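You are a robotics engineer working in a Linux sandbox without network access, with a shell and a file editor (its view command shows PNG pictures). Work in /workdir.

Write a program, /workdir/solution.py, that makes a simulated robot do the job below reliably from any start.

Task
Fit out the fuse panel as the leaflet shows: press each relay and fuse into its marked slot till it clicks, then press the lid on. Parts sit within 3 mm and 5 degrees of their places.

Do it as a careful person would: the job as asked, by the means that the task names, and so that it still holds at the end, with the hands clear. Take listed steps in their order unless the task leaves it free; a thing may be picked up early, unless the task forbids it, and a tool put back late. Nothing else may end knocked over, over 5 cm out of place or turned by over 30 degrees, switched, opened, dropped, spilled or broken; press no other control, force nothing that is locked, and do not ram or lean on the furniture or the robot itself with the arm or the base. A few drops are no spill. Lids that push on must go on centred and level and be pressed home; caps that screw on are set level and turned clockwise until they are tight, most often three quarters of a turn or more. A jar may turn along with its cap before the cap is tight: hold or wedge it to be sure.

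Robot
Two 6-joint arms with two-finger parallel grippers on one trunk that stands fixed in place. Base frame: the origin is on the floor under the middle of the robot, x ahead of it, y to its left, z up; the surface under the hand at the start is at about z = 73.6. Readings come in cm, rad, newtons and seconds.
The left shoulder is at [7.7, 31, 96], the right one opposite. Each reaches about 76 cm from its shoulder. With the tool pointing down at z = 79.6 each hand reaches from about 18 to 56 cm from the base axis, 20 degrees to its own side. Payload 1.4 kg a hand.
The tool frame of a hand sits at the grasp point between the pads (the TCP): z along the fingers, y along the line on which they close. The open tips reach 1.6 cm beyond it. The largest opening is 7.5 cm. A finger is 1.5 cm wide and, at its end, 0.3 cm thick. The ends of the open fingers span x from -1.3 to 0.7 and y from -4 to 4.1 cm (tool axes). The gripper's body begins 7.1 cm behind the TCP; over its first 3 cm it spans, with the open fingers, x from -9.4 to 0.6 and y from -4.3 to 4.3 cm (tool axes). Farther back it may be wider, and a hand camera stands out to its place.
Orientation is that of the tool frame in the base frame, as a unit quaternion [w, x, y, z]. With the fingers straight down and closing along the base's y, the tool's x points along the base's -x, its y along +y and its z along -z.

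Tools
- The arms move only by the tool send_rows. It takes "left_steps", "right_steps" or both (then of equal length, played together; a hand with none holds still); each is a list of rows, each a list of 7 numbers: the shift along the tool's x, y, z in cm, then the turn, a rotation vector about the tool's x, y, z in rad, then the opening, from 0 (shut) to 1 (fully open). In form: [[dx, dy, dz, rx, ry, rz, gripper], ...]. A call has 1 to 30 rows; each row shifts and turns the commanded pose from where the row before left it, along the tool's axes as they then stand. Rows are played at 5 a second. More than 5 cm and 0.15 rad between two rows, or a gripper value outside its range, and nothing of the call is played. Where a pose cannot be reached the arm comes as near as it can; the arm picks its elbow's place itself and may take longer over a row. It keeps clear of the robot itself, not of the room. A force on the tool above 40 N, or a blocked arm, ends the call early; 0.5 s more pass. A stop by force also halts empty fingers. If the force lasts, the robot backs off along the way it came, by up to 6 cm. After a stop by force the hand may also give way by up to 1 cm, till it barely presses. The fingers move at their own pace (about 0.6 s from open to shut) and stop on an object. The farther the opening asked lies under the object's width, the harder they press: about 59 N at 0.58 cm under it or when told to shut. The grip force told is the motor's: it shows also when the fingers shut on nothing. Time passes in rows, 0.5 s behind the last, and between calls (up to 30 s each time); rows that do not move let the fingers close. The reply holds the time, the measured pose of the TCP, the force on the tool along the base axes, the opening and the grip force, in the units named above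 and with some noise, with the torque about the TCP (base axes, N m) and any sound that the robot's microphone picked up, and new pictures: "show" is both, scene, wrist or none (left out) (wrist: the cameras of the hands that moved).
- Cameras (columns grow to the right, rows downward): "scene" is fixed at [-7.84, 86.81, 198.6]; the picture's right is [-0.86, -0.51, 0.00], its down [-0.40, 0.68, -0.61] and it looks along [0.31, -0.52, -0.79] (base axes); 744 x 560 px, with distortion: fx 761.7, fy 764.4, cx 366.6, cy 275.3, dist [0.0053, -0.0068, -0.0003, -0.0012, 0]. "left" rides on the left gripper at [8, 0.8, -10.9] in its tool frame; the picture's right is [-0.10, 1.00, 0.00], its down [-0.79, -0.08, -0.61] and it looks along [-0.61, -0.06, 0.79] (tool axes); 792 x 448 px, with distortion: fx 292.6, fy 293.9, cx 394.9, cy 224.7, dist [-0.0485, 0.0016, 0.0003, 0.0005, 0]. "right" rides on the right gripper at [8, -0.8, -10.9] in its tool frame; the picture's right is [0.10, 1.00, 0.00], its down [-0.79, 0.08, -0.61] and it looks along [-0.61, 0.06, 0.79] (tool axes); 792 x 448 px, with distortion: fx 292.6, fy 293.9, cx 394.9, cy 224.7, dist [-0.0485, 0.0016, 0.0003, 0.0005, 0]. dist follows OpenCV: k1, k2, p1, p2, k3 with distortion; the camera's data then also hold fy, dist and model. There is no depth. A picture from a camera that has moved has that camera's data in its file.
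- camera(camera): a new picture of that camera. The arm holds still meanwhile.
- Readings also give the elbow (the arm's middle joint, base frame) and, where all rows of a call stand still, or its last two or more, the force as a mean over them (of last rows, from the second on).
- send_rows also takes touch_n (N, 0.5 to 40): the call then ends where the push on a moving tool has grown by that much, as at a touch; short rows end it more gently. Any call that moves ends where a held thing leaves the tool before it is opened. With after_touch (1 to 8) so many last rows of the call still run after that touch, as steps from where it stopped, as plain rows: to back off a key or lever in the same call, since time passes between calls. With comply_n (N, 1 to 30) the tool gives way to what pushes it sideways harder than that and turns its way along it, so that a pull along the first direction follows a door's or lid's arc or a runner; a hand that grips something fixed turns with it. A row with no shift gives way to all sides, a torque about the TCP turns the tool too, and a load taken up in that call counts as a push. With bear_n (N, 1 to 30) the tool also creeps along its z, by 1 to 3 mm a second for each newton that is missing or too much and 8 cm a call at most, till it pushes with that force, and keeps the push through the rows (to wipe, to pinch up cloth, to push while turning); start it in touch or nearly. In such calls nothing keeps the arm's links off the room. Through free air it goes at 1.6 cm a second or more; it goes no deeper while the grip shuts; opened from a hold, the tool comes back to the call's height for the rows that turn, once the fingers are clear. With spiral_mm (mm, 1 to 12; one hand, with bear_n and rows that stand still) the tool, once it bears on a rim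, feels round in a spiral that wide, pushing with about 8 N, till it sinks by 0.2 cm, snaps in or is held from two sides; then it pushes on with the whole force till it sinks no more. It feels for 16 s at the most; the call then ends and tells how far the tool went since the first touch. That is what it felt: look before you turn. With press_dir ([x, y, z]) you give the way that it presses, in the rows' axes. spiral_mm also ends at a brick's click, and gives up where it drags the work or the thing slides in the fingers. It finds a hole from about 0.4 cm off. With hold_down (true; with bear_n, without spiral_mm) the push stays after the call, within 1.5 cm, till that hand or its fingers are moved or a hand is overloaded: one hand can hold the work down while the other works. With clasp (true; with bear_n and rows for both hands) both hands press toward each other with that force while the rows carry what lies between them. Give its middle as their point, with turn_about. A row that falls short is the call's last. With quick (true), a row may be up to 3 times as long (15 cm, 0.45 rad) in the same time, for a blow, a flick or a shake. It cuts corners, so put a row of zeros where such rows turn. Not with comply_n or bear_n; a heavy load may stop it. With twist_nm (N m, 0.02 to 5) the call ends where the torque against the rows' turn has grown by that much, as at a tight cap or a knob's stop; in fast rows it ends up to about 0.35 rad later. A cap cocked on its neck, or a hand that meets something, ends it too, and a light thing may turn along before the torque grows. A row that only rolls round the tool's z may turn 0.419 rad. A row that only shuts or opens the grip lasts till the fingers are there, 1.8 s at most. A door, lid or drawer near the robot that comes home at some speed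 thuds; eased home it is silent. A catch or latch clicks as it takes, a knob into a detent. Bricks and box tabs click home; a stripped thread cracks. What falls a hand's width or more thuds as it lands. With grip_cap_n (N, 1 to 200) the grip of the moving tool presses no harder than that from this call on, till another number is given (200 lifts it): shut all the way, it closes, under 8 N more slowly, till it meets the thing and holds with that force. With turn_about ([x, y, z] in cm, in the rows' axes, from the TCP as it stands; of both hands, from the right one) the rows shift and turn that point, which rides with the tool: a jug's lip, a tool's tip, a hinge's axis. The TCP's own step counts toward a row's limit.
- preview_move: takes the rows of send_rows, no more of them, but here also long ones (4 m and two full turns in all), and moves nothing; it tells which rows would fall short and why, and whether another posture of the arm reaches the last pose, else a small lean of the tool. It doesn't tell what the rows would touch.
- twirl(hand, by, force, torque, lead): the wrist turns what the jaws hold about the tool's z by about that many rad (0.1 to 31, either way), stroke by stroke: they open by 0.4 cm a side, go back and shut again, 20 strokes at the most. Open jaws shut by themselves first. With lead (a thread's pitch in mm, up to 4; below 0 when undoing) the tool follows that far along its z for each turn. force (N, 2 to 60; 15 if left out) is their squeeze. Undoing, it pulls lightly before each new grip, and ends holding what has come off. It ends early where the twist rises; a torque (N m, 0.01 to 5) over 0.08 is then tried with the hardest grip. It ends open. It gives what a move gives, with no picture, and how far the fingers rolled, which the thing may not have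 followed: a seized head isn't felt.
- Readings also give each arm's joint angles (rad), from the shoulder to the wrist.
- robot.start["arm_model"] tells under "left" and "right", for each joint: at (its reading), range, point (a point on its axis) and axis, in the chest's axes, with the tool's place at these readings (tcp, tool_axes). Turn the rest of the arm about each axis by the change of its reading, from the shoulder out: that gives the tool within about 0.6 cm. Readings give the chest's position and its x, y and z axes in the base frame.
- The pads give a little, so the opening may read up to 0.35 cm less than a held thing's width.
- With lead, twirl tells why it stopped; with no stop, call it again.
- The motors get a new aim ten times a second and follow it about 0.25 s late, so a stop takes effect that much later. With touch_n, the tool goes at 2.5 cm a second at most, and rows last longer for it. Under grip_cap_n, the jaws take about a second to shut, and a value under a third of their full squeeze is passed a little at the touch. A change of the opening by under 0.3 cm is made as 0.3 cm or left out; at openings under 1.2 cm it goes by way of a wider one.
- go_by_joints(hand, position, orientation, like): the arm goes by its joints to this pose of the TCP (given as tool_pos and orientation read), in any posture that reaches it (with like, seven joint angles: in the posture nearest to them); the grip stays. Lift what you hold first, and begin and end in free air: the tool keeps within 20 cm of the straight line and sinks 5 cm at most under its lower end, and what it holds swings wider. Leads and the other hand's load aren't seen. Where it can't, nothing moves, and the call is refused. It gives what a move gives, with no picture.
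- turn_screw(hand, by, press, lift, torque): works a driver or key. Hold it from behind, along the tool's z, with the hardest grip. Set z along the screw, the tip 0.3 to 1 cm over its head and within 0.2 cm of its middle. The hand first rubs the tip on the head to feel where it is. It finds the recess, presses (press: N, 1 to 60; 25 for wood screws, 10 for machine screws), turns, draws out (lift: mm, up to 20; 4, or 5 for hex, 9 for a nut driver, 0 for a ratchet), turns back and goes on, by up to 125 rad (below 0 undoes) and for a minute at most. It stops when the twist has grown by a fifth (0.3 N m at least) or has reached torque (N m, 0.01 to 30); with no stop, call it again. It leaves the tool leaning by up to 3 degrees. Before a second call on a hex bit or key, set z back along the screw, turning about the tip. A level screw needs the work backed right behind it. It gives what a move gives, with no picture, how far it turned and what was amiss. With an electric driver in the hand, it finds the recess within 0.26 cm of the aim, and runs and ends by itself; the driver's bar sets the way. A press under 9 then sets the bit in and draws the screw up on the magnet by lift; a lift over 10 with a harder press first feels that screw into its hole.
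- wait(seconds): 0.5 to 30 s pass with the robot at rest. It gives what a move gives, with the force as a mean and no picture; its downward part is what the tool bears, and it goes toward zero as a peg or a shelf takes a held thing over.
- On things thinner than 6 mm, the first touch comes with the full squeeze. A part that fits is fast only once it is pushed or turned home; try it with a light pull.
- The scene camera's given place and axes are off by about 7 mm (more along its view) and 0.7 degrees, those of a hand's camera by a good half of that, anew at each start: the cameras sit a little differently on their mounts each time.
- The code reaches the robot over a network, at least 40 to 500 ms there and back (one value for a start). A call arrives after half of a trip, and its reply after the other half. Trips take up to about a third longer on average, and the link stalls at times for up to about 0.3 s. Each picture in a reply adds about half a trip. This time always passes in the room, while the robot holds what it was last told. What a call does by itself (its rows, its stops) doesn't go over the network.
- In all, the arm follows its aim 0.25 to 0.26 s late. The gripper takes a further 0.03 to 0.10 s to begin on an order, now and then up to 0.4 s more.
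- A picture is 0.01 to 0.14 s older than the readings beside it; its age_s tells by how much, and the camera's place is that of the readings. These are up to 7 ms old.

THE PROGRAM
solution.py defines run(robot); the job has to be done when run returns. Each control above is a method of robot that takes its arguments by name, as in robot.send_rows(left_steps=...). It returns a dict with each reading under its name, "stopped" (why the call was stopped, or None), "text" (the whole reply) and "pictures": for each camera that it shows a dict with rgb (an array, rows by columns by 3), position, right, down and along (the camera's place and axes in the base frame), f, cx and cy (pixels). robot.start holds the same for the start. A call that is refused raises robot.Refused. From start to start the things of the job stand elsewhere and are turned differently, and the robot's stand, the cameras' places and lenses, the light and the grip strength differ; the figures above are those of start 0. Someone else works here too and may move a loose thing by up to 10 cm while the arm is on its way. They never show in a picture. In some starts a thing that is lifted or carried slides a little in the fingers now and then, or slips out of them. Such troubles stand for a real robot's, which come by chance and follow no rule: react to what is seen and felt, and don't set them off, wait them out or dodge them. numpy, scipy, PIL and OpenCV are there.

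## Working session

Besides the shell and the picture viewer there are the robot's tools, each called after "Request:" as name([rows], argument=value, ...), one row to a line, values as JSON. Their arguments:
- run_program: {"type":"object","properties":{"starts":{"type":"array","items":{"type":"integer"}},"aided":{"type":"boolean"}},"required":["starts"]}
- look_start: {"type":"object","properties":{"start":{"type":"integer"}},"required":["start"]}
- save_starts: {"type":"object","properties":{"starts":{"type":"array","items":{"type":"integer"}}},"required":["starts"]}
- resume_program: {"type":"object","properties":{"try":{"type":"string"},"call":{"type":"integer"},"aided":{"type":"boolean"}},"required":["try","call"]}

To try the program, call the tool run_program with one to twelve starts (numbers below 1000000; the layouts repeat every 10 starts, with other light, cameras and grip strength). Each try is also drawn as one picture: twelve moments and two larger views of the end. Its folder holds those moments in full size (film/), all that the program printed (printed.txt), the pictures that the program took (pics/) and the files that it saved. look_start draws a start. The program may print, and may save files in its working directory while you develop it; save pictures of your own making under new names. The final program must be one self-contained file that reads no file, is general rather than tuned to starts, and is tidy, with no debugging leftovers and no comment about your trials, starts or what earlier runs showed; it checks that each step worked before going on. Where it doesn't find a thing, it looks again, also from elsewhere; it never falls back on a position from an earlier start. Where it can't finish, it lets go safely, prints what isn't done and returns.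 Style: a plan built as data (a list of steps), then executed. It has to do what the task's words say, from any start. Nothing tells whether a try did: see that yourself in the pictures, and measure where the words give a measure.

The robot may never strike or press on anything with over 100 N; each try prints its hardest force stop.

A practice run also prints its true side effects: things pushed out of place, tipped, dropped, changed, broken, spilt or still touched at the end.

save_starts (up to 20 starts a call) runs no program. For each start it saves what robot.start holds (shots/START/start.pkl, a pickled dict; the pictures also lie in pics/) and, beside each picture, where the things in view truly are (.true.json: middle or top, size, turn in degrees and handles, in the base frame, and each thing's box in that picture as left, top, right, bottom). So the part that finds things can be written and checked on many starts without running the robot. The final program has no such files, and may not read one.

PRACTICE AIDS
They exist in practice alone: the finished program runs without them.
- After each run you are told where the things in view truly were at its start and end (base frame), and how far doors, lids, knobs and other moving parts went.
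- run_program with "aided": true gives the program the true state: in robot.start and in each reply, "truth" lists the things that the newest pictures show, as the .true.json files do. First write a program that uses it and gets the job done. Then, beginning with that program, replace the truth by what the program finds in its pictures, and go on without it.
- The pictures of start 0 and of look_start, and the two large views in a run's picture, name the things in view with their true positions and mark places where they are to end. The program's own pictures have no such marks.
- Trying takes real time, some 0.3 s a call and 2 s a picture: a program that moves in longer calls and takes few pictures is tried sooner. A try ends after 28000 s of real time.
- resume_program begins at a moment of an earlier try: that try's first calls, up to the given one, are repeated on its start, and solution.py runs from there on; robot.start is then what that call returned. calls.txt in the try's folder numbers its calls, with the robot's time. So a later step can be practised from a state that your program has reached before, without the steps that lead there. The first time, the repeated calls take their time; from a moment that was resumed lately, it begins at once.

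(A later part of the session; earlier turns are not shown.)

```bash
cd /workdir && cat src/94_fitting.py src/99_run.py src/zz_dev.py
```

```text
# ---------------------------------------------------------------- fitting

BEATS = np.arange(25)
ZIGZAG = np.transpose([0.36 * np.sin(BEATS * np.pi / 12), 0.24 * np.sin(BEATS * np.pi / 3) * np.minimum(1, (25 - BEATS) / 6)])
STIR = np.sqrt(np.sin(np.pi * BEATS / 24.001))[:, None] * heading(1.05 * BEATS)[:, :2]
# Each push: its force, how far the part is rocked, and how high above its seat the part may be after it.
PUSHES = [(8, 0, 1.05), (13, 0, 0.95), (18, 0, 0.85), (23, 0, 0.8), (22, 0.06, 0.8), (22, -0.06, 0.8)]


class Fitter(Handler):
    """Presses parts into their slots and the lid onto the panel."""

    def seen_seat(self, arm, view, seat):
        """The seat as the hand's own camera places it."""
        clear = view.clear.copy()
        boxes = [apply(thing.pose, thing.shape.corners[0] * 1.1) for thing in self.bench.things if thing.seated]
        for box in (*boxes, *apply(view.tool @ arm.hold, arm.load.shape.corners + 0.1 * CORNERS)):
            fill_hull(clear, view.project(box), 0)
        local, share, information = self.marks.align(view, inverse(view.pose) @ self.panel.pose, clear)
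        prior = np.diag(np.array([0.3, 0.3, 0.2, 0.005, 0.005, 0.005]) ** -2)
        off = np.linalg.solve(information + prior, information @ difference(self.panel.pose, view.pose @ local))
        if share < 0.5 or length(off[:3]) > 1.2:
            return seat
        return nudge(self.panel.pose, off) @ inverse(self.panel.pose) @ seat

    def rub(self, arm, seat, shifts):
        """Slides the held thing about on the mouth of its seat. Gives the seat as it lies if the thing has caught in it."""
        point = apply(arm.hold, arm.load.shape.points[:, 2].min() * UP)
        mouth = raised(seat, SEAT_DEPTH) @ inverse(arm.hold)
        self.settle(arm, raised(mouth, 0.4), [0.2, 0.1, 0.2], 2)
        arm.stroke(shifted(mouth, shifts @ seat[:3, :2].T), -2.5 * UP, point)
        return shifted(seat, (apply(arm.pose_under(-2.5 * UP, point), point) - apply(mouth, point)) * [1, 1, 0])

    def bear_down(self, arm, seat, force):
        """Pushes the held thing toward the seat; gives how far it still is above it."""
        point = arm.hold[:3, 3]
        arm.ramp((arm.pushing(raised(seat, 0.6 * (force > 6)) @ inverse(arm.hold), -force * UP, point), 3))
        return apply(arm.pose_under(-force * UP, point), point)[2] - seat[2, 3]

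    def press(self, arm, seat, strength=1.0):
        """Pushes harder and harder, as long as the held thing sinks, till it clicks. Tells whether it has gone in."""
        lid, entered = arm.load.shape is LID, False
        with suppress(Setback):
            for force, tilt, highest in PUSHES:
                place = nudge(seat, np.append([0, 0, 0], (0 if lid else tilt) * arm.hold[1, :3]))
                height = self.bear_down(arm, place, strength * force)
                entered = force > 10 and -0.9 < height < (0.4 if lid else 0.8)
                if arm.clicked or not -0.9 < height < (0.7 if lid else highest):
                    break
        height = self.bear_down(arm, place, 4)
        if arm.clicked or entered and height < 1:
            self.bear_down(arm, place, 0.5)
            return True
        return False

    def leave_seated(self, arm, seat):
        thing = arm.load
        thing.pose, thing.seated = raised(seat, 0 if arm.clicked else 0.4), True
        try:
            self.let_go(arm, 0.6)
        finally:
            thing.clicked = arm.clicked

    def doubt(self, arm):
        """A thing that twice would not go in may be the wrong way round: a relay by a quarter turn."""
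        thing = arm.load
        thing.doubts += 1
        if thing.doubts > 1 and thing.shape is RELAY:
            thing.pose, arm.hold = thing.pose @ level_pose(np.pi / 2), arm.hold @ level_pose(np.pi / 2)
        thing.lost = thing.doubts % 2 == 1

    def fit(self, move):
        """A thing that has slid in the fingers would sit askew, so it is put down to be taken afresh."""
        arm, lid, from_slot = move.arm, move.thing.shape is LID, move.thing.seated
        self.pick(move)
        view, has_slid = self.bring(arm, move.goal, move.thing.shape.hover)
        move.thing.slides += has_slid
        if has_slid and move.thing.slides < 5 and not from_slot:
            return self.put_down(self.plan_put_down(arm))
        seat = move.goal if lid else self.seen_seat(arm, view, move.goal)
        patterns = (0.5 * STIR, 0.8 * STIR, 1.1 * STIR) if lid else (ZIGZAG, 0.35 * STIR, -1.5 * ZIGZAG)
        arm.clicked = entered = False
        try:
            entered = any(self.press(arm, self.rub(arm, seat, shifts)) for shifts in patterns)
        finally:
            if entered or arm.clicked:
                self.leave_seated(arm, move.goal)
        if not entered:
            self.doubt(arm)
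            raise Setback(f"the {move.thing.kind} does not go in")

    def push(self, move):
        """Takes a thing that has gone in without a click afresh, and presses harder."""
        arm, thing = move.arm, move.thing
        arm.clicked = False
        self.grip(move)
        thing.doubts += 1
        seat = raised(move.goal, -0.4)
        try:
            self.press(arm, shifted(seat, (arm.pose @ arm.hold - seat)[:3, 3] * [1, 1, 0]), 1.4)
        finally:
            self.leave_seated(arm, seat)
        if not thing.clicked:
            raise Setback(f"the {thing.kind} does not click")
# ---------------------------------------------------------------- the job

ATTEMPTS = 20
SLOTS = list(np.ndindex(3, 5))


class Worker(Fitter):
    """Does the steps of the job, planning anew after each move and each setback."""

    def __init__(self, robot):
        super().__init__(robot)
        self.upset = False

    def loose(self, kind=None):
        return [thing for thing in self.bench.things if thing.shape in (FUSE, RELAY, LID)
                and not thing.seated and kind in (None, thing.kind)]

    def recover(self):
        """Gets the hands empty and off the work."""
        for arm in self.arms:
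            thing = arm.load
            if arm.adrift:
                arm.anchor()
            if thing and arm.width < 0.5:
                thing.pose = shifted(thing.pose, (arm.pose[:3, 3] - thing.place) * [1, 1, 0])
                thing.lost, arm.load = True, None
            if arm.load:
                self.rise(arm)
                self.make(self.plan_put_down(arm))
            elif arm.pose[2, 3] < self.bench.level + 11:
                self.let_go(arm, FINGER_ROOM * (arm.opening < arm.width - 0.3))
        self.upset = any(arm.adrift for arm in self.arms)

    def persist(self, next_move):
        """Makes move after move, till there is no next one."""
        reason, self.failed = "it is out of sight or reach", {arm: [] for arm in self.arms}
        for _ in range(ATTEMPTS):
            try:
                if self.upset:
                    self.recover()
                move = next_move()
                if move is None:
                    return
                if np.isinf(move.cost):
                    break
                self.make(move)
            except Setback as setback:
                self.upset, reason = True, setback
        raise Setback(reason)

    def make(self, move):
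        """Makes the move. The posture in which it fails is shunned from then on."""
        start = move.thing.pose
        try:
            getattr(self, move.action)(move)
        except Setback:
            self.failed[move.arm].append(move.arm.kin.solve((move.goal if move.arm.load else start) @ move.grasp))
            raise

    def find_lost(self):
        for thing in self.loose():
            if thing.lost:
                self.search(thing)

    def seat(self, row, column):
        return self.panel.pose @ frame(origin=slot_centre(row, column) + (FUSE if row else RELAY).half * UP)

    def plan_move(self, things, seat, direct=True):
        """The easiest move that brings one of the things nearer to the seat. Dragging is a last resort."""
        moves = [self.plan_carry(thing, seat, direct) for thing in things]
        if all(move.cost > 9 for move in moves):
            moves += [self.plan_drag(thing, seat) for thing in things]
        return min(moves, key=lambda move: move.cost, default=Move(np.inf))

    def plan_aside(self, thing):
        """A move that takes the thing to a handy place on the bench."""
        return self.plan_move([thing], self.seat(1, 2), direct=False)

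    def gather(self):
        """Brings in the parts that could not be grasped where they lie once the panel is full, as far as it can."""
        full = Thing("parts", Shape(((0, 0, 1), (6, 10.5, 1.6))), self.panel.pose)

        def next_move():
            self.find_lost()
            self.bench.things.append(full)
            awkward = [thing for thing in self.loose() if thing.shape is not LID
                       and np.isinf(self.grasp_effort(thing.shape, thing.pose[None], self.bench.without(thing)).min())]
            self.bench.things.remove(full)
            awkward.sort(key=lambda thing: min(length(thing.place - arm.kin.base) for arm in self.arms))
            return next((move for move in map(self.plan_aside, awkward) if np.isfinite(move.cost)), None)

        with suppress(Setback):
            self.persist(next_move)

    def occupant(self, kind, seat):
        return next((thing for thing in self.bench.things
                     if thing.seated and thing.kind == kind and length(thing.place - seat[:3, 3]) < PITCH / 2), None)

    def plan_install(self, kind, seat, twin=None):
        """The next move toward filling the seat, if any.

        Where the hand has no room at the seat for a fuse as it comes off the bench, the fuse goes into the other
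        slot of its rating first, and is taken from there anew.
        """
        thing = self.occupant(kind, seat)
        if thing:
            return None if thing.clicked else self.plan_push(thing) if thing.doubts < 5 else Move(np.inf)
        self.find_lost()
        if not self.loose(kind):
            self.search(Thing(kind, shape_of(kind), self.panel.pose))
        things, blocker = self.loose(kind), self.blocker(shape_of(kind), seat)
        if blocker:
            return self.plan_aside(blocker)
        if things and twin is not None and np.isinf(self.outlook(things[0], seat, self.bench.without())[1][2:]).all():
            return self.plan_install(kind, twin) or self.plan_carry(self.occupant(kind, twin), seat)
        return self.plan_move(things, seat)

    def fill_slot(self, row, column):
        """Also fills an earlier slot again that has given up its part for this one."""
        kind, seat = LEAFLET[row][column], self.seat(row, column)
        twin = next((slot for slot in SLOTS if LEAFLET[slot[0]][slot[1]] == kind and slot != (row, column)), None)
        self.persist(lambda: self.plan_install(kind, seat, twin and self.seat(*twin)))
        if twin and twin < (row, column):
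            self.persist(lambda: self.plan_install(kind, self.seat(*twin)))

    def close_lid(self):
        self.persist(lambda: self.plan_install("lid", raised(self.panel.pose, LID.half[2] - SEAT_DEPTH)))

    def withdraw(self):
        for arm in self.arms:
            self.persist(lambda: self.park(arm))


@dataclass(frozen=True)
class Step:
    """A step is begun only when all steps of the earlier stages are done, unless it is always due."""

    stage: int
    title: str
    action: callable
    arguments: tuple = ()
    always: bool = False


PLAN = [
    Step(0, "find the panel", Worker.find_panel),
    Step(1, "look over the bench", Worker.survey),
    Step(2, "learn the arms' errors", Worker.learn_errors),
    Step(3, "find the parts", Worker.take_stock),
    Step(4, "bring the parts within reach", Worker.gather),
    *(Step(5, f"fit {LEAFLET[row][column]} into slot {column + 1} of row {row + 1}", Worker.fill_slot, (row, column))
      for row, column in SLOTS),
    Step(6, "press the lid on", Worker.close_lid),
    Step(7, "take the hands away", Worker.withdraw, always=True),
]


def execute(worker, plan):
    """Does the steps stage by stage; one that fails gets a second go at the end of its stage. Gives what is left, and why."""
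    undone = dict.fromkeys(plan, "an earlier step is not done")
    for step in sorted(2 * plan, key=lambda step: step.stage):
        if step in undone and (step.always or all(other.stage >= step.stage for other in undone)):
            try:
                step.action(worker, *step.arguments)
                del undone[step]
            except Setback as setback:
                undone[step] = setback
    return undone


def run(robot):
    for step, reason in execute(Worker(robot), PLAN).items():
        print(f"Not done: {step.title} ({reason}).")
# ---- DEV
cv2.setNumThreads(1)
import pickle, time, traceback, functools, os, glob, io
np.set_printoptions(precision=2, suppress=True, linewidth=220)
LOGF = open('log.txt', 'w')
CALLS = []; VIEWS = []; MOVES = []; W = None; TRUTH = {}; QUIET = []; SETBACKS = []
DEG = np.array([1, 1, 1, 57.3, 57.3, 57.3])
def log(*a): print(f'[{len(CALLS)} {CALLS[-1][1].get("clock", 0) if CALLS else 0:.0f}s]', *a, file=LOGF, flush=True)
class Spy:
    def __init__(s, robot): s.r = robot; s.start = robot.start; s.Refused = robot.Refused
    def send_rows(s, **kw): return s.note(kw, s.r.send_rows(**kw))
    def go_by_joints(s, **kw): return s.note(kw, s.r.go_by_joints(**kw))
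    def note(s, kw, r):
        CALLS.append((kw, {k: v for k, v in r.items() if k not in ('pictures', 'text')}))
        extra = [l for l in r['text'].split('\n') if not l.startswith(('left_', 'right_', 'chest', 'clock', 'left joints', 'right joints', 'stops so far'))]
        if r['stopped'] or extra: log('  !!', r['stopped'], extra)
        if os.path.exists('/workdir/STOP') or r['clock'] > s.start['clock'] + float(OPT.get('cap', 2400)) or len(SETBACKS) > int(OPT.get('setbacks', 20)): raise KeyboardInterrupt
        return r
    def __getattr__(s, n): return getattr(s.r, n)
def hook(cls, name, pre=False):
    def deco(f):
        old = globals()[name] if cls is None else getattr(cls, name)
        def safe(*a, **k):
            try: f(*a, **k)
            except Exception: log('hook', traceback.format_exc())
        @functools.wraps(old)
        def new(*a, **k):
            if pre: safe(*a, **k)
            r = old(*a, **k)
            if not pre: safe(r, *a, **k)
            return r
        if cls is None: globals()[name] = new
        else: setattr(cls, name, new)
    return deco
after = hook
def before(cls, name): return hook(cls, name, True)
SHAPES = [PANEL, FUSE, RELAY, LID, *STANDS]
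def lean_of(T): return round(np.degrees(np.arctan2(-T[2, 0], -T[2, 2])))
def true_near(p):
    T = [t for t in CALLS[-1][1].get('truth', []) if t['name'] in ('relay', 'maxi fuse', 'fuse panel lid')]
    t = min(T, key=lambda t: length(np.array(t['centre']) - p), default=None)
    return t and (t['centre'], t['yaw'], t['tilt'])
@after(View, '__init__')
def _(r, v, picture, arm):
    v.call = len(CALLS)
    v.rec = dict(call=v.call, arm=arm.name, trail=v.trail, width=v.width, errors=arm.errors.copy(), load=arm.load and arm.load.kind, hold=arm.hold, snaps=[],
                 things=W and [(t.kind, SHAPES.index(t.shape), t.pose, t.seated) for t in W.bench.things])
    VIEWS.append(v.rec)
@after(None, 'snap')
def _(r, view, shape, guess, spread, reach=.45, held=False):
    if not W.views and not QUIET:
        view.rec['snaps'].append((next(i for i, s in enumerate(SHAPES) if any((b == shape).all() for b in s.boxes)), guess, spread, reach, held, *r))
        log('    snap', view.call, 'held' * held, difference(guess, r[0]) * DEG, f'{r[1]:.2f}')
@after(Arm, 'play')
def _(r, arm, commands, **k): MOVES.append((len(CALLS), arm.name, np.array(commands), arm.joints))
@after(Observer, 'take_in')
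def _(r, s, *a):
    off = np.array([difference(s.panel.pose, v.pose @ v.sighting[0]) for v in s.views if v.sighting]) * DEG
    log('calib', [sum(v.arm is a and bool(v.sighting) for v in s.views) for a in s.arms], s.panel.place, np.degrees(rotvec(s.panel.pose)[2:]), 'rms', np.sqrt((off ** 2).mean(0)))
@after(Finder, 'spot')
def _(r, s, t, *a, **k):
    QUIET.clear(); r.colour > .3 and log('  spot', t.kind, np.array([r.colour, r.overall, r.clarity]), r.pose[:3, 3], Thing('', t.shape, r.pose).rest)
@before(Finder, 'spot')
def _(*a): QUIET.append(1)
@before(Worker, 'make')
def _(s, m):
    if m.thing: log('MOVE', m.action, m.thing.kind, m.arm.name, f'{m.cost:.1f}', 'lean', lean_of(m.thing.pose @ m.grasp), lean_of(m.goal @ m.grasp), 'X' * int(abs(m.grasp[1, 1]) < .5), m.thing.place, m.goal[:3, 3], 'rest', m.thing.rest)
@after(Handler, 'settle')
def _(r, s, arm, pose, *a): log('    settled', difference(pose, arm.pose) * DEG)
@after(Handler, 'pick')
def _(r, s, m): log('  picked', m.arm.width, difference(inverse(m.grasp), m.arm.hold) * DEG)
@after(Fitter, 'seen_seat')
def _(r, s, arm, view, seat): log('  seat', difference(seat, r) * DEG)
@after(Fitter, 'rub')
def _(r, s, arm, seat, sh): log('  rub', difference(seat, r)[:2], true_near(seat[:3, 3]))
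@after(Fitter, 'bear_down')
def _(r, s, arm, seat, force): log('  bear', force, f'{r:.2f}', difference(seat, arm.pose @ arm.hold) * DEG, arm.reply[arm.name + '_wrist_force'], true_near(seat[:3, 3]))
@after(Imprint, 'slide')
def _(r, s, view):
    view.rec['imprint'] = s.pivot
    if r is not None: log('  SLID', apply(r, s.pivot) - s.pivot, np.degrees(rotvec(r))[1:2])
@after(Setback, '__init__')
def _(r, e, *a): log('SETBACK', *a); SETBACKS.append(a)
NAMED = dict(PANEL=PANEL, FUSE=FUSE, RELAY=RELAY, LID=LID, S0=STANDS[0], S1=STANDS[1], **{k: v for k, v in globals().items() if isinstance(v, type) and v.__module__ == Arm.__module__})
class Saver(pickle.Pickler):
    def persistent_id(s, o):
        if isinstance(o, Spy): return 'robot'
        if isinstance(o, PanelPrint): return 'marks'
        if isinstance(o, (type, Shape)): return next((k for k, v in NAMED.items() if v is o), None)
class Loader(pickle.Unpickler):
    def persistent_load(s, k): return PanelPrint(LEAFLET) if k == 'marks' else NAMED[k]
def dump(robot): pickle.dump(dict(start=robot.start, calls=CALLS, views=VIEWS, moves=MOVES), open('log.pkl', 'wb'))
def run(robot):
    global W
    t = time.time(); NAMED['robot'] = spy = Spy(robot); first = 0
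    cache = f"/workdir/cache/{os.getcwd().split('start')[-1]}.pkl"
    try:
        if OPT.get('state') or (OPT.get('cache') and os.path.exists(cache)):
            first, W = Loader(open(OPT.get('state') or cache, 'rb')).load()
            if not OPT.get('state'):
                for a in W.arms: a.joints = a.command = a.nominal.rest; a.take(robot.start); a.opening = FULL_OPENING
        else: W = Worker(spy)
        def wrap(i, step):
            def act(w, *a):
                if i >= 4: Saver(open(f'state{i}_{len(CALLS)}.pkl', 'wb')).dump((i, W)); dump(robot)
                log('STEP', i, step.title)
                try: getattr(W, step.action.__name__)(*a)
                except Setback as e: log('NOT DONE', step.title, e); raise
                if i == 3: Saver(open(cache, 'wb')).dump((4, W))
            return Step(step.stage, step.title, act, step.arguments, step.always)
        ex = 'experiment' in globals()
        plan = [wrap(i, s) for i, s in enumerate(PLAN) if i >= first and (i < 4 or not ex and i in eval(OPT.get('steps', 'range(99)')))]
        for step, reason in execute(W, plan).items(): print(f"Not done: {step.title} ({reason}).")
        if ex: experiment(W)
    except BaseException: log(traceback.format_exc()); print(traceback.format_exc()[-400:])
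    log('END real', round(time.time() - t), 'cpu', round(time.process_time()), 'MB', __import__('resource').getrusage(0).ru_maxrss >> 10)
    dump(robot)
```

```bash
cd /workdir && cat src/40_views.py src/60_bench.py src/70_spotting.py; cat dev.py lg.sh calls.py brief.py
```

```text
# ---------------------------------------------------------------- pictures


def camera_pose(picture):
    axes = np.column_stack([picture["right"], picture["down"], picture["along"]])
    return frame(rot(rotvec(axes)), picture["position"])


def hues(rgb):
    """How green and how warm colours are, whatever their brightness."""
    red, green, blue = np.moveaxis(np.asarray(rgb, np.float32), -1, 0)
    bright = np.maximum(np.maximum(red, green), blue) + 8
    return (green - (red + blue) / 2) / bright, (red - blue) / bright


def benchness(rgb):
    green, warm = hues(blur(rgb, 0.8))
    return np.clip(np.minimum(np.minimum(green - 0.06, 0.44 - green), 0.26 - np.abs(warm)) / 0.05, 0, 1)


class View:
    """A hand camera's picture, freed of lens distortion and colour cast, with the gripper masked out."""

    def __init__(self, picture, arm):
        raw = np.ascontiguousarray(picture["rgb"], np.uint8)
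        self.size = raw.shape[1::-1]
        self.lens = np.array([[picture["f"], 0, picture["cx"]],
                              [0, picture.get("fy", picture["f"]), picture["cy"]], [0, 0, 1]], float)
        distortion = np.array(picture.get("dist", np.zeros(5)), float)
        maps = cv2.initUndistortRectifyMap(self.lens, distortion, None, self.lens, self.size, cv2.CV_32FC1)
        self.rgb = self.balanced(cv2.remap(raw, *maps, cv2.INTER_CUBIC, borderMode=cv2.BORDER_REPLICATE))
        coarse = self.rgb[::4, ::4]
        self.brightness = np.median(np.append(coarse[benchness(coarse) > 0.9, 1], 85))
        self.arm, self.trail, self.width = arm, arm.trail, arm.width
        self.joints = arm.nominal.solve(camera_pose(picture) @ inverse(arm.nominal_mount))
        self.sighting = None
        self.correct()

    def correct(self):
        """Takes over what is known by now of the arm's errors."""
        self.pose = self.arm.camera(self.joints, self.trail, self.arm.errors)
        self.tool = self.pose @ inverse(self.arm.mount)
        rail = max(4.6, self.width / 2 + 2.6)
        body = np.vstack([grid([-9.4, 0.6], [-5, 5], [-10, -7]), grid([0.6], [-rail, rail], [-6.4, -7])])
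        self.clear = np.ones(self.size[::-1], np.uint8)
        for piece in finger_outline(self.width, -1), finger_outline(self.width, 1), body:
            fill_hull(self.clear, self.project(apply(self.tool, (piece[:, None] + 0.12 * CORNERS).reshape(-1, 3))), 0)

    @staticmethod
    def balanced(rgb):
        """The bench is neither warm nor cool, and grey things are not green."""
        small = cv2.resize(rgb, None, fx=0.25, fy=0.25, interpolation=cv2.INTER_AREA).astype(float)
        green, warm = hues(small)
        bench = (green > 0.11) & (np.abs(warm) < 0.3)
        cast = np.median(np.log((small[bench, 0] + 1) / (small[bench, 2] + 1))) if bench.sum() > 100 else 0
        gains = np.exp([-cast / 2, 0, cast / 2])
        green, warm = hues(small * gains)
        grey = (np.abs(green) < 0.08) & (np.abs(warm) < 0.15) & (small[..., 1] > 25)
        gains[1] -= np.percentile(green[grey], 40) if grey.sum() > 100 else 0
        return cv2.transform(rgb, np.diag(gains))

    def pixels(self, local):
        point = np.asarray(local) @ self.lens.T
        return point[..., :2] / np.maximum(point[..., 2:], 0.5)

    def project(self, points):
        return self.pixels(apply(inverse(self.pose), points))

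    def from_above(self, image, to_world, size):
        """The image as it falls on a plane; to_world takes the plane's pixels to points."""
        warp = self.lens @ inverse(self.pose)[:3] @ to_world
        flat = cv2.warpPerspective(image, warp, size, flags=cv2.INTER_LINEAR | cv2.WARP_INVERSE_MAP)
        flat[np.add.outer(warp[2, 1] * np.arange(size[1]), warp[2, 0] * np.arange(size[0])) + warp[2, 2] < 1] = 0
        return flat
# ---------------------------------------------------------------- the bench

CELL = 0.25
MAP_ORIGIN = np.array([-45.0, -115.0])
MAP_SIZE = (640, 920)
TALL, WALL = 32.0, 200.0
PLATE_CENTRE, PLATE_HALF = np.array([0, 0, -12.2]), np.array([17.7, 45.7, 2.4])


def disc(radius):
    return cv2.getStructuringElement(cv2.MORPH_ELLIPSE, (2 * round(radius / CELL) + 1,) * 2)


def opened(mask, radius):
    return cv2.morphologyEx(mask.astype(np.uint8), cv2.MORPH_OPEN, disc(radius)) > 0


def distance_to(mask):
    return np.minimum(cv2.distanceTransform((~mask).astype(np.uint8), cv2.DIST_L2, 5) * CELL, 99)


def cells(points):
    return (np.asarray(points)[..., :2] - MAP_ORIGIN) / CELL


def look_up(chart, points):
    index = np.clip(cells(points) + 0.5, 0, np.array(MAP_SIZE) - 1).astype(np.int32)
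    return chart[index[..., 1], index[..., 0]]


def blank_map():
    return np.zeros(MAP_SIZE[::-1], np.float32)


class Bench:
    """What is known of the bench top: its level, where it is bare, and the things on it."""

    def __init__(self, level, chest, hands):
        self.level, self.chest, self.things = level, chest, []
        self.robot_outline = np.vstack([apply(chest, CORNERS * (PLATE_HALF + 6)), *hands])
        self.top = self.bare = blank_map() > 0
        self.fixed = self.inland = blank_map()

    def from_above(self, view, image, height=0.0):
        to_world = np.array([[CELL, 0, MAP_ORIGIN[0]], [0, CELL, MAP_ORIGIN[1]], [0, 0, self.level + height], [0, 0, 1]])
        return view.from_above(image, to_world, MAP_SIZE)

    def sharpness(self, view, height=0.0):
        """How many of the view's pixels fall on each square cm at that height; none do behind large things."""
        x, y = (MAP_ORIGIN[i] + CELL * np.arange(MAP_SIZE[i], dtype=np.float32) - view.pose[i, 3] for i in (0, 1))
        above = view.pose[2, 3] - self.level - height
        density = view.lens[0, 0] ** 2 * above / (np.add.outer(y ** 2, x ** 2) + above ** 2) ** 1.5
        density, eye = np.clip(density, 0, 150).astype(np.float32), view.pose[:3, 3]
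        for thing in self.things:
            rays = apply(thing.pose, thing.shape.corners[0, 1::2]) - eye
            if not thing.small and 1 < -rays[0, 2] < above:
                fill_hull(density, cells(eye + [rays, rays * above / -rays[0, 2]]), 0)
        return density * self.from_above(view, cv2.erode(view.clear, np.ones((9, 9))), height)

    def chart(self, views):
        """Marks as bare what any view shows as bench, and as tall what no known thing explains."""
        votes = sum(self.from_above(view, cv2.erode(benchness(view.rgb), np.ones((2, 2)))) * self.sharpness(view) for view in views)
        count, labels, stats, _ = cv2.connectedComponentsWithStats(opened(votes > 4, 1).astype(np.uint8))
        if count < 2:
            raise Setback("the bench is not in sight")
        areas = stats[1:, cv2.CC_STAT_AREA]
        outline = np.argwhere(np.isin(labels, 1 + np.flatnonzero(areas > 0.15 * areas.max())))[:, ::-1]
        self.top = fill_hull(blank_map(), outline, 1) > 0
        self.bare = self.top & (votes > 4)
        room = fill_hull(blank_map(), np.vstack([outline, cells(self.robot_outline)]), 1) > 0
        plate = fill_hull(blank_map(), cells(apply(self.chest, CORNERS * PLATE_HALF)), 1) > 0
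        self.inland = distance_to(plate | ~self.top)
        unknown = self.top & ~self.bare & (distance_to(plate) > 6) & (distance_to(self.heights(self.things) > 0) > 1.5)
        self.fixed = np.where(room, np.where(opened(unknown, 2.5), TALL, 0), WALL).astype(np.float32)

    def overlay(self, views, kind, height):
        """How much each place at that height looks like the kind of thing, over all views."""
        total, weights = blank_map(), blank_map() + 20
        for view in views:
            weight = self.sharpness(view, height) ** 1.5
            total += weight * self.from_above(view, likeness(view, kind), height)
            weights += weight
        return total / weights

    def over(self, poses, height):
        """The poses raised by that height; near the robot's plate, which overhangs the bench, on a slant away from it."""
        local, core = (inverse(self.chest) @ poses)[..., :3, 3], PLATE_HALF - 3
        away = (local - np.clip(local, -core, core)) * [1, 1, 0] @ self.chest[:3, :3].T
        return shifted(raised(poses, height), unit(away) * np.clip(7.5 - length(away), 0, height)[..., None])

    def heights(self, things):
        boxes = [box for thing in things for box in apply(thing.pose, thing.shape.corners)]
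        chart = blank_map()
        for box in sorted(boxes, key=lambda box: box[:, 2].max()):
            fill_hull(chart, cells(box), box[:, 2].max() - self.level)
        return chart

    def without(self, *things):
        return Obstacles(self, np.maximum(self.fixed, self.heights([t for t in self.things if t not in things])))


class Obstacles:
    """Tells how far points are from the things on the bench and from the robot's trunk."""

    STEPS = np.array([1.05, 1.9, 2.9, 4.1, 5.1, 7.1, 10, TALL, WALL], np.float32)

    def __init__(self, bench, heights):
        self.bench = bench
        self.flat = np.stack([distance_to(heights > low) for low in (0, *self.STEPS[:-1])], axis=-1)

    def distance(self, points):
        flat = look_up(self.flat, points)
        above = (points[..., 2:] - self.bench.level).astype(np.float32) - self.STEPS
        return np.where(flat > 0, np.hypot(flat, np.maximum(above, 0)), np.maximum(above, -2)).min(axis=-1)

    def trunk_distance(self, points):
        local = apply(inverse(self.bench.chest), points)
        beyond = np.abs(local - PLATE_CENTRE) - PLATE_HALF
        plate = length(np.maximum(beyond, 0)) + np.minimum(beyond.max(axis=-1), 0)
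        x, y, z = np.moveaxis(local, -1, 0)
        shoulders = np.sqrt((x - 6) ** 2 + (np.abs(y) - 30) ** 2 + (z - np.clip(z, -8, 1)) ** 2) - 7.4
        return np.minimum(np.minimum(plate, shoulders), np.hypot(x + 2, y) - 6)

    def clearance(self, arm, postures, opening, other=None):
        """The least room between the arm and anything but the bench top."""
        centres, radii = arm.balls(postures, opening)
        room = (self.distance(centres) - radii).min(axis=-1)
        trunk = self.trunk_distance(centres) - np.clip(radii + 0.4, 2, 3.9)
        trunk[..., -7:-4] = 9
        room = np.minimum(room, trunk.min(axis=-1))
        if other is not None:
            big = radii > 1.55
            for centre, radius in zip(*other):
                room = np.minimum(room, (length(centres[..., big, :] - centre) - radii[big]).min(axis=-1) - radius)
        return room
# ---------------------------------------------------------------- telling things in pictures

# The ranges of hue (degrees), saturation and brightness (the bench's is 1) of a thing's upper face.
PALE = (None, (-1, 0.22), (1.15, 9))
LOOKS = {
    "stand": PALE, "lid": (None, (-1, 0.45), (-1, 1.0)), "FAN": PALE, "MAIN": PALE,
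    "PUMP": ((11, 27), (0.27, 0.82), (0.85, 2.6)),
    "20 A": ((42, 70), (0.27, 2), (1.3, 9)), "30 A": ((108, 142), (0.3, 2), (1.3, 9)),
    "40 A": ((18, 42), (0.27, 2), (1.6, 9)), "50 A": ((-15, 11), (0.27, 2), (1.1, 9)),
    "60 A": ((192, 232), (0.22, 2), (1.0, 9)),
}


def inside(values, bounds, softness):
    return np.clip(np.minimum(values - bounds[0], bounds[1] - values) / softness + 0.5, 0, 1)


def likeness(view, kind):
    """How much each pixel looks like the upper face of that kind of thing."""
    rgb = blur(view.rgb, 0.7)
    hue, saturation, bright = cv2.split(cv2.cvtColor(rgb, cv2.COLOR_RGB2HSV))
    hue_range, saturations, brightnesses = LOOKS[kind]
    tint = inside((hue + 60) % 360 - 60, hue_range, 5) if hue_range else inside(hues(rgb)[0], (-0.1, 0.075), 0.04)
    return tint * inside(saturation, saturations, 0.1) * inside(bright / view.brightness, brightnesses, 0.3)


def best_rectangle(chart, half):
    """The score, centre and yaw of the rectangle that stands out most on a chart of the bench."""
    left, top, width, height = cv2.boundingRect((chart > 0.3).astype(np.uint8))
    best = 0.0, np.zeros(2), 0.0
    if width:
        radius = int((length(half) + 1) / CELL)
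        points = grid(*[np.arange(-radius, radius + 1) * CELL] * 2)[:, ::-1]
        for yaw in np.arange(0, np.pi, 0.4 / length(half)):
            beyond = (np.abs(points @ rot(yaw * UP)[:2, :2]) - half).max(axis=1).reshape(2 * radius + 1, -1)
            core, ring = inside(beyond, (-99, 0), CELL), inside(beyond, (0.1, 0.7), CELL)
            scores = cv2.filter2D(chart[top:top + height, left:left + width], -1, core / core.sum() - 0.8 * ring / ring.sum(),
                                  borderType=cv2.BORDER_CONSTANT)
            _, score, _, cell = cv2.minMaxLoc(scores)
            if score > best[0]:
                best = score, MAP_ORIGIN + CELL * np.add(cell, (left, top)), yaw
    return best


def level_spread(pose, shift=1.0, turn=0.3):
    """How far a thing that lies on a level top may be off, along its own axes."""
    up = pose[2, :3] ** 2
    return np.concatenate([0.04 + shift * (1 - up), 0.005 + turn * up])


def face_rims(view, box, local):
    """For each face of a box that shows well: points on its rim, the ways out from them, and its colour."""
    middle, half = box
    eye = inverse(local)[:3, 3] - middle
    for axis in range(3):
        normal, u, v = np.roll(np.eye(3), -axis, axis=0)
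        centre = middle + normal * half * np.sign(eye[axis])
        ways = np.repeat([u, -u, v, -v], 9, axis=0)
        points = centre + (ways + np.cross(normal, ways) * np.tile(np.linspace(-0.8, 0.8, 9), 4)[:, None]) * half
        pixels = view.pixels(apply(local, points))
        if abs(eye[axis]) > half[axis] and min(cv2.minAreaRect(pixels.astype(np.float32))[1]) > 6:
            inner = view.pixels(apply(local, centre + 0.6 * (points - centre)))
            shown = sample(view.clear, inner) > 0
            if shown.sum() > 5:
                yield points, ways, np.tile(np.median(sample(view.rgb, inner)[shown], axis=0), (len(points), 1))


def snap(view, box, guess, spread, reach=0.45, held=False):
    """The pose near the guess at which the box's edges lie on those in the picture, and the share of them that do."""
    rgb, state, share = blur(view.rgb, 0.6), np.zeros(7), 0.0
    prior = np.diag(np.append(spread, 0.4) ** -2.0)
    for narrowing in (1, 0.7, 0.4, 0.2, 0):
        local = inverse(view.pose) @ nudge(guess, state[:6])
        faces = list(face_rims(view, box, local))
        if not faces:
            return guess, 0.0
        points, ways, colours = (np.vstack(column) for column in zip(*faces))
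        pixels = view.pixels(apply(local, points))
        along = view.pixels(apply(local, points + 0.01 * (np.abs(points - box[0]) < 0.9 * box[1]))) - pixels
        across = unit(along[:, ::-1] * [1, -1])
        across *= np.sign(((view.pixels(apply(local, points + 0.01 * ways)) - pixels) * across).sum(axis=1))[:, None]
        width = max(2.0, narrowing * reach * view.lens[0, 0] / max(local[2, 3], 8))
        offsets = np.arange(-width - 2, width + 0.6, 0.5)
        profile = sample(rgb, pixels[:, None] + offsets[:, None] * across[:, None])
        own = np.exp(-(length(profile - colours[:, None]) / (14 + 0.25 * length(colours))[:, None]) ** 2)
        slope = length(profile[:, 5:] - profile[:, 3:-2])
        offsets = offsets[4:-1]
        worth = np.sqrt(slope) * own[:, :-5] * np.exp(-(offsets / width) ** 2 / 2)
        near = np.abs(offsets - offsets[worth.argmax(axis=1), None]) < 1.1
        misses = np.average(offsets * near, axis=1, weights=near * slope ** 3 + 1e-9)
        strength = worth.max(axis=1) ** 2
        shown = sample(np.ones_like(view.clear) if held else view.clear, pixels + 1.5 * across) > 0
        trials = nudge(local, 1e-3 * np.eye(6))
        jacobian = np.column_stack([*((view.pixels(apply(trials, points)) - pixels) * across).sum(axis=-1) * 1e3, np.ones(len(points))])
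        misses, step = misses - state[6], np.zeros(7)
        for tolerance in (width, width / 2, width / 3):
            weights = shown * strength / (strength + 8) / (1 + ((misses - jacobian @ step) / tolerance) ** 2) ** 2
            step = np.linalg.solve(jacobian.T * weights @ jacobian + prior, jacobian.T * weights @ misses - prior @ state)
        state += step
        share = (shown & (strength > 3) & (np.abs(misses - jacobian @ step) < 1)).sum() / max(shown.sum(), 0.7 * len(points))
    return nudge(guess, state[:6]), share


def blade_evidence(view, shape, pose):
    """How clearly blades stand out from their background where that pose would have them."""
    local = inverse(view.pose) @ pose
    body = cv2.convexHull(view.pixels(apply(local, shape.corners[0] * 1.08)).astype(np.float32))
    contrasts, in_front = [], inverse(local)[2, 3] < -shape.half[2]
    for (centre, half), depth in product(shape.boxes[1:], (-0.6, -0.2, 0.2)):
        cut = view.pixels(apply(local, centre + half * grid([-1, 1], [-1, 1], [depth])))
        middle = cut.mean(axis=0)
        across = unit((view.pixels(apply(local, centre + half * UP)) - middle)[::-1] * [1, -1])
        width = np.abs((cut - middle) @ across).max()
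        line = middle + np.outer([-width - 2, width + 2, *np.linspace(-0.8, 0.8, 5) * width], across)
        if sample(view.clear, line).all() and (in_front or cv2.pointPolygonTest(body, middle.tolist(), False) < 0):
            colours = sample(view.rgb, line).astype(float)
            apart = length(colours[2:, None] - colours[:2]).min(axis=1) / view.brightness
            contrasts.append(np.tanh(0.75 * np.median(apart) if abs(pose[2, 0]) > 0.7 else length(apart) / 3))
    return sum(contrasts) / (len(contrasts) + 3)


def edge_field(view):
    """The edges in a picture as vectors of twice their angle, much the same in any light."""
    rgb = blur(view.rgb, 0.9) + 5
    down, right = np.gradient(rgb, axis=(0, 1))
    field = ((right + 1j * down) ** 2).sum(axis=2)
    field /= np.sqrt(np.abs(field) * (blur(np.abs(field), 2.5) + 0.001 * blur(rgb.mean(axis=2), 4) ** 2)) + 1e-6
    return np.dstack([field.real, field.imag]).astype(np.float32)


class Imprint:
    """The edges of a held thing in the hand's camera, by which a slide between the pads shows."""

    def __init__(self, view, shape, hold):
        pose, corners = view.tool @ hold, shape.corners + 0.08 * CORNERS
        pixels = np.argwhere(fill_hull(np.zeros_like(view.clear), view.project(apply(pose, corners)), 1) & view.clear)
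        camera = inverse(pose) @ view.pose
        rays = np.insert(pixels[:, ::-1], 2, 1, axis=1) @ (camera[:3, :3] @ np.linalg.inv(view.lens)).T
        walls = (corners[:, [0, -1], None] - camera[:3, 3]) / rays
        enter, leave = walls.min(axis=1).max(axis=-1), walls.max(axis=1).min(axis=-1)
        points = camera[:3, 3] + rays * np.where(enter < leave, enter, 99).min(axis=0)[:, None] - shape.grip[0]
        marks = edge_field(view)[tuple(pixels.T)] * (length(points) < 6)[:, None]
        strongest = np.argsort(-length(marks))[:600:2]
        self.points, self.marks = points[strongest] @ hold[:3, :3].T, marks[strongest]
        self.pivot, self.width = apply(hold, shape.grip[0]), view.width

    def slide(self, view):
        """How the thing has moved in the tool's frame, or None if it has not."""
        across = np.cross(unit(self.pivot - (inverse(view.tool) @ view.pose)[:3, 3]), [0, 1, 0])
        shift, aside, turn = grid(np.arange(-1, 1, 0.025), [-0.04, 0, 0.04], np.arange(-0.24, 0.25, 0.02)).T
        trials = frame(rot(np.outer(turn, [0, 1, 0])), self.pivot + np.outer(shift, across) + np.outer(aside, [0, 1, 0]))
        found = sample(edge_field(view), view.project(apply(view.tool @ trials, self.points)))
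        scores = (found * self.marks).sum(axis=(1, 2)) / ((self.marks ** 2).sum() + 1) - 0.1 * np.hypot(shift, 3 * turn)
        if scores[(np.abs(shift) < 0.06) & (np.abs(turn) < 0.025)].max() > max(scores.max() - 0.04, 0.18):
            return None
        return trials[scores.argmax()] @ frame(origin=-self.pivot)
import os
os.environ['OMP_NUM_THREADS']=os.environ['OPENBLAS_NUM_THREADS']='1'
import json,pickle,sys,glob,time
for f in sorted(glob.glob('/workdir/src/[0-9]*.py')): exec(compile(open(f).read(),f,'exec'))
np.set_printoptions(precision=2,suppress=True,linewidth=200)
def picture(p):
    d=json.load(open(p+'.json')); d['rgb']=cv2.imread(p+'.png')[...,::-1]; return d
class Fake:
    def __init__(s,start): s.start=start
def shot(n): return Fake(pickle.load(open(f'/workdir/shots/{n}/start.pkl','rb')))
def tile(ims,cols,out='/workdir/v/m.png'):
    h=max(i.shape[0] for i in ims);w=max(i.shape[1] for i in ims)
    M=np.zeros(((len(ims)+cols-1)//cols*h,cols*w,3),np.uint8)
    for k,i in enumerate(ims): M[k//cols*h:k//cols*h+i.shape[0],k%cols*w:k%cols*w+i.shape[1]]=np.clip(i if i.ndim==3 else i[...,None],0,255)
    cv2.imwrite(out,M[...,::-1])
def load(run, cls=None):
    """Rebuilds the observer and all views of a run."""
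    d=pickle.load(open(f'/workdir/runs/{run}/log.pkl','rb'))
    o=(cls or Observer)(Fake(d['start'])); o.d=d; o.run=run
    fs=sorted((f for f in glob.glob(f'/workdir/runs/{run}/pics/*.png') if 'scene' not in f),key=lambda f:(int(f.split('/')[-1].split('_')[0]),f))
    k=-1;last=None
    for rec in d['views']:
        if (rec['call'],rec['arm'])!=last:
            k+=1;last=rec['call'],rec['arm']
            pos=(d['calls'][rec['call']-1][1] if rec['call'] else d['start'])[rec['arm']+'_tool_pos']
            def ok(f):
                j=json.load(open(f[:-4]+'.json')); return rec['arm'] in f and length((camera_pose(j)@inverse(o.arms[rec['arm']=='right'].nominal_mount))[:3,3]-pos)<.1
            while k<len(fs) and not ok(fs[k]): k+=1
        rec['file']=fs[k][:-4] if k<len(fs) else None
    return o
def view(o,rec,own=True):
    a=o.arms[rec['arm']=='right']; a.trail=rec['trail']; a.width=rec['width']
    if own and len(rec['errors'])==len(USUAL_ERRORS): a.adopt(rec['errors'])
    v=View(picture(rec['file']),a); v.call=rec['call']; v.rec=rec
    return v
def truth(o,upto=None):
    T={}
    for r in [o.d['start']]+[c[1] for c in o.d['calls'][:upto]]:
        for t in r.get('truth',[]): T[(t['name'],*t['centre'])]=t
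    return list(T.values())
def calibrated(run,cls=None):
    G,E=pickle.load(open('/workdir/v/calib.pkl','rb'))[run]
    o=load(run,cls)
    for a,e in zip(o.arms,E): a.adopt(e)
    o.views=[view(o,r,False) for r in o.d['views']]
    o.panel=Thing('panel',PANEL,G); o.bench.things.append(o.panel); o.bench.level=G[2,3]-4; o.bench.chart(o.views)
    return o
def draw(v,things,im=None,sc=1):
    im=cv2.resize(v.rgb,None,fx=sc,fy=sc,interpolation=cv2.INTER_CUBIC) if im is None else im
    for t in things:
        for box in apply(t.pose,t.shape.corners):
            if apply(inverse(v.pose),box)[:,2].min()<2: continue
            p=(v.project(box)+.5)*sc-.5
            for i in range(8):
                for b in (1,2,4):
                    if not i&b: cv2.line(im,tuple((p[i]*16).astype(int).tolist()),tuple((p[i|b]*16).astype(int).tolist()),(255,0,255),1,cv2.LINE_AA,4)
    return im
def true_pose(t):
    y=np.radians(t['yaw']); c=np.array(t['centre'],float)
    if t['name']=='maxi fuse': y+=np.pi/2
    if t['name'] in('maxi fuse','relay'): c-=.6*heading(y)
    return c,y
def stocked(run,cls=None):
    o=calibrated(run,cls); S=[PANEL,FUSE,RELAY,LID,*STANDS]
    o.bench.things=[o.panel]+[Thing(k,[s for s in S if np.allclose(s.half,b[0,1],atol=.15)][0],p) for k,b,p in pickle.load(open('/workdir/v/stock.pkl','rb'))[run][1:]]
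    o.bench.chart(o.views); return o
def crop(v,t,size=160,cm=7,lines=True):
    c=v.project(t.place); r=cm/2*v.lens[0,0]/apply(inverse(v.pose),t.place)[2]; sc=size/2/r
    w=copy(v); A=np.array([[sc,0,size/2-sc*c[0]],[0,sc,size/2-sc*c[1]],[0,0,1]]); w.lens=A@v.lens; w.rgb=cv2.warpAffine(v.rgb,A[:2],(size,size),flags=cv2.INTER_CUBIC)
    return draw(w,[t] if lines else [])
def state(path):
    """A Worker saved by a dev run."""
    import re
    S=re.search(r'start(\d+)|cache/(\d+)',path); S=S.group(1) or S.group(2)
    N=dict(PANEL=PANEL,FUSE=FUSE,RELAY=RELAY,LID=LID,S0=STANDS[0],S1=STANDS[1],robot=ROBOT)
    class L(pickle.Unpickler):
        def persistent_load(s,k): return PanelPrint(LEAFLET) if k=='marks' else N[k] if k in N else globals()[k]
    return L(open(glob.glob(path)[0],'rb')).load()[1]
def surveyed(run):
    """The Worker after take_stock, with the survey's views."""
    W=state(f'runs/{run}/state4_*.pkl'); n=int(glob.glob(f'runs/{run}/state4_*.pkl')[0].split('_')[-1][:-4])
    o=load(run); o.arms=W.arms; W.o=o
    W.views=[view(o,r,False) for r in o.d['views'] if r['call']<=n]
    return W
def save(W,path):
    N=dict(PANEL=PANEL,FUSE=FUSE,RELAY=RELAY,LID=LID,S0=STANDS[0],S1=STANDS[1],robot=W.robot)
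    class Sv(pickle.Pickler):
        def persistent_id(s,o):
            if o is ROBOT: return 'robot'
            if isinstance(o,PanelPrint): return 'marks'
            if isinstance(o,Shape): return next((k for k,v in N.items() if v is o),None)
            if isinstance(o,type) and o.__module__==Arm.__module__: return o.__name__
    Sv(open(path,'wb')).dump((4,W))
ROBOT=Fake(None)
#!/bin/bash
# lg.sh run_start from to
awk -v a=$2 -v b=$3 '{c=substr($1,2)+0} c>=a && c<=b' /workdir/runs/$1/log.txt | sed 's/  */ /g; s/ [0-9]*s\]/]/' | cut -c1-${4:-150}
"""calls.py run from to"""
from dev import *
d=pickle.load(open(f'/workdir/runs/{sys.argv[1]}/log.pkl','rb'))
for c in range(int(sys.argv[2]),int(sys.argv[3])+1):
    kw,r=d['calls'][c-1]; n=kw.get('hand') or ('left' if 'left_steps' in kw else 'right'); p=np.array(r[n+'_tool_pos'])
    T=[t for t in r.get('truth',[]) if t['name'] in('relay','maxi fuse','fuse panel lid')]
    t=min(T,key=lambda t:length(t['centre']-p),default=None)
    print(c,n[0],len(kw.get(n+'_steps',[])),p,r[n+'_wrist_force'],r[n+'_width'],r[n+'_grip_force'],t and (t['centre'],t['yaw'],t['tilt']))
"""brief.py run [starts]: one line per step"""
import sys,glob,re
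for f in sorted(glob.glob(f'/workdir/runs/{sys.argv[1]}_start*/log.txt'),key=lambda f:int(f.split('start')[1].split('/')[0])):
    s=f.split('start')[1].split('/')[0]
    if sys.argv[2:] and s not in sys.argv[2:]: continue
    out=f'== {s}:'; last=None
    for l in open(f):
        m=re.match(r'\[(\d+) (\d+)s\] +(\S+) ?(.*)',l)
        if not m:
            if re.match(r'\w*(Error|Interrupt|Refused)',l): out+=' '+l.strip()[:100]
            continue
        c,t,k,r=m.groups()
        if k=='STEP' and int(r.split()[0])>3: out+=f' |{r.split()[0]}'
        if k=='MOVE': out+=' '+r[0]+('L' if 'left' in r else 'R')
        if k=='rub': out+='~'
        if k=='SLID': out+='(slid)'
        if k=='!!' and 'heard' in r: out+=''.join('*' if x=='snap' else f'({x})' for x in re.findall(r'heard: ([a-z, ]+)',r))
        if k=='SETBACK':
            r=r.replace('the ','')[:60]; out+=f' [{c} {r}]' if r!=last or not out.endswith((']','+')) else '+'; last=r
        if k=='NOT': out+=' NOTDONE'
        if k=='END': out+=f' END {t}s {r}'
    print(out[:2500])
```

```bash
cd /workdir && python3 brief.py 025 | cut -c1-1300
```

```text
== 4: |4 dL [43 20 A is not where it was] dL dL |5 cL fL~* |6 cL fL~* |7 cL fL [144 MAIN is not where it was] fL~* |8 cL cL fL~* |9 cL cL fL~* |10 cL fL~* fL(pop)~~~ [312 60 A does not go in] pL cL fL~* fL(pop)~~~ [390 60 A does not go in] pL cL fL~~~ [432 60 A does not go in] pL fL~~*~ fL(pop)~* |11 cL fL~ [517 left arm stopped: out of reach]~ [522 left arm stopped: out of reach]~ [527 left arm stopped: out of reach] [528 40 A does not go in] pL fL~ [551 left arm stopped: out of reach]~ [557 left arm stopped: out of reach]~ [563 left arm stopped: out of reach] [564 40 A does not go in] pL fL~ [586 left arm stopped: out of reach]~ [592 left arm stopped: out of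 reach]~ [598 left arm stopped: out of reach] [599 40 A does not go in] KeyboardInterrupt END 1370s real 1710 cpu 103 MB 366
== 21: |4 dL dL dR dR dL |5 cR fR~* |6 cR fR~* |7 fR~* |8 fR~* |9 cR(slid) fR~* |10 fR~* |11 cR fR~* |12 cR fR~* |13 cL fR~* |14 cL fR~* |15 fL~* |16 cL fL~* |17 cL fR~* |18 cL fR~* |19 fL~* |20 fR~* |21 END 1226s real 1514 cpu 97 MB 369
== 22: |4 dL dL dL [60 30 A is not where it was] dR dL [87 30 A is not where it was] dL dL |5 cR fL~* |6 cR fL~~~* |7 fR~* |8 fR~* |9 cR fR~* |10 cR fL~* |11 cL fR~* |12 cL fR~* |13 cL fL~* |14 cR [389 fingers missed 60 A]+ NOTDONE |15 fL~* |16 cL fL~* |17 cL fR~* |18 cL fR [513 50 A is not where it was] fR~* |19 cL fL~* |14 [581 it is out of sight or reach] NOTDONE |21 END 1613s real 1807 cpu 108 MB 370
== 25: |4 cR [49 fingers missed PUMP] dL dR |5 cR fL~~~ [111 FAN does not go in] pL [115 left arm stopped: stopped in row 11 (left hand): held thing ] cL(slid) fL(slid) fL [163 FAN is not where it was] fL~~~ [192 FAN does not go in] pL(slid) fL~* |6 cR fR~* |7 cR fR~* |8 cR fR~* |9 cR cR(slid) fR~* |10 fL~* |11 cR fR~* |12 fL~* |13 cL fR~* |14 cL fR~* |15 fL~* |16 cL fR~* |17 cL [546 30 A is not where it was] cL fR~* |18 cL fL~* |19 cL fR~* |20 fR~* |21 END 1695s real 2008 cpu 145 MB 370
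== 30: |4 cL |5 fL~* |6 cR fL [94 something keeps fingers from FAN] fL~* |7 cL fL~* |8 cR fR~* |9 cL cR fL~* |10 cL fL~* |11 fL~* |12 cL fL~* |13 cL fR~* |14 cL fL~* |15 cL fL~* |16 cL fL~* |17 cL fR~* |18 cL fL~* |19 cL fR~* |20 fR~* |21 END 1308s real 1594 cpu 101 MB 371
== 38: |4 dL [52 30 A is not where it was] cL dL dL dL dL |5 fL~* |6 cR fR~* |7 cR fR~* |8 cR fR~* |9 cR fR~* |10 cL fR~* |11 cR fR~* |12 cL fR~* |13 cL fR~* |14 cL fR~* |15 fL~* |16 cL fR~* |17 cR fL~* |18 cL fR~* |19 fL~* |20 fR~* |21 END 1478s real 1690 cpu 103 MB 371
== 57: |4 dL [51 30 A is not where it was] dL |5 cR fL~* [96 left arm stopped: stopped in row 3 (left hand): arm was bloc] |6 cR cR cR cL fL~* |7 cL cR cL fL~* [225 left arm stopped: stopped in row 3 (left hand): arm was bloc] |8 cL cR fR~* |9 cR cR cR fR~* |10 cR fL~* |11 cL fL~~* |12 cL fR~* |13 cL fR~* |14 cL fR~* |15 cL fL~* |16 cL fL~* |17 cL fR~* |18 [582 it is out of sight or reach] NOTDONE |19 cL fR~* |18 [614 it is out of sight or reach] NOTDONE |21 END 1488s real 1737 cpu 133 MB 365
== 64: |4 dL |5 cR fL~* |6 cR fL~* |7 cR(slid) fL~* |8 cR fL(slid) fL~* |9 cL cR fL [242 PUMP is not where it was] fR~* |10 cL fL~ [296 left arm stopped: out of reach] pL* |11 cL fL~* |12 fL~* |13 cL fL~* |14 cL fR~* |15 cL fL~ [450 left arm stopped: out of reach] pL* |16 cL fR~* |17 cL fR~* |18 cL fL~* |19 cL fL~* |20 fR~* |21 END 1700s real 1915 cpu 109 MB 361
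== 79: |4 cR |5 fR~* |6 cR fR~* |7 cR(slid) fR~~~ [144 MAIN does not go in] pR fR~~~* |8 cR(slid) fR~* |9 cR [212 PUMP is not where it was] dR fR~* |10 fR~* |11 cR fR~ [290 right arm stopped: out of reach] pR* |12 cR fR~ [330 right arm stopped: out of reach]~ [336 right arm stopped: out of reach]~ [341 50 A does not go in] pR fR~ [368 right arm stopped: out of reach]~ [375 right arm stopped: out of reach]~ [381 right arm stopped: out of reach] [382 50 A does not go in] pR fR~ [403 right arm stopped: out of reach]~~ [412 50 A does not go in] pR(slid) fR~ [441 right arm stopped: out of reach]~ [448 right arm stopped: out of reach]~ [454 right arm stopped: out of reach] [455 50 A does not go in] pR(slid) fR~ [476 right arm stopped: out of reach] KeyboardInterrupt END 1303s real 1609 cpu 98 MB 376
== 83: |4 dL dL dR [71 FAN is not where it was] cR cR dR dR cR dR |5 fR~* |6 cR [170 something keeps fingers from FAN] cR(slid) fR(slid) fR~ pR [242 FAN does not click] pR [257 FAN does not click] pR [274 FAN does not click] pR [291 FAN does not click] pR [306 FAN does not click]+ NOTDONE |7 fR~ pR [342 MAIN does not click] pR [357 MAIN does not click] pR [372 MAIN does not click] pR [388 MAIN does not click] pR [404 MAIN does not click]+ NOTDONE |8 cR fR~* |9 cR [438 PUMP is not where it was] cR(slid) cR fR~* |10 cR fR~* |11 cL fR~* |12 fR~* |13 cL fR~* |14 cL fR~* |15 cL fR~* |16 fR~* |17 fR~* |18 cL fR~* |19 cR fR~* [763 right arm stopped: out of reach] |6 [767 it is out of sight or reach] NOTDONE |7 [767 it is out of sight or reach] NOTDONE |21 KeyboardInterrupt END 1692s real 2017 cpu 123 MB 367
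```

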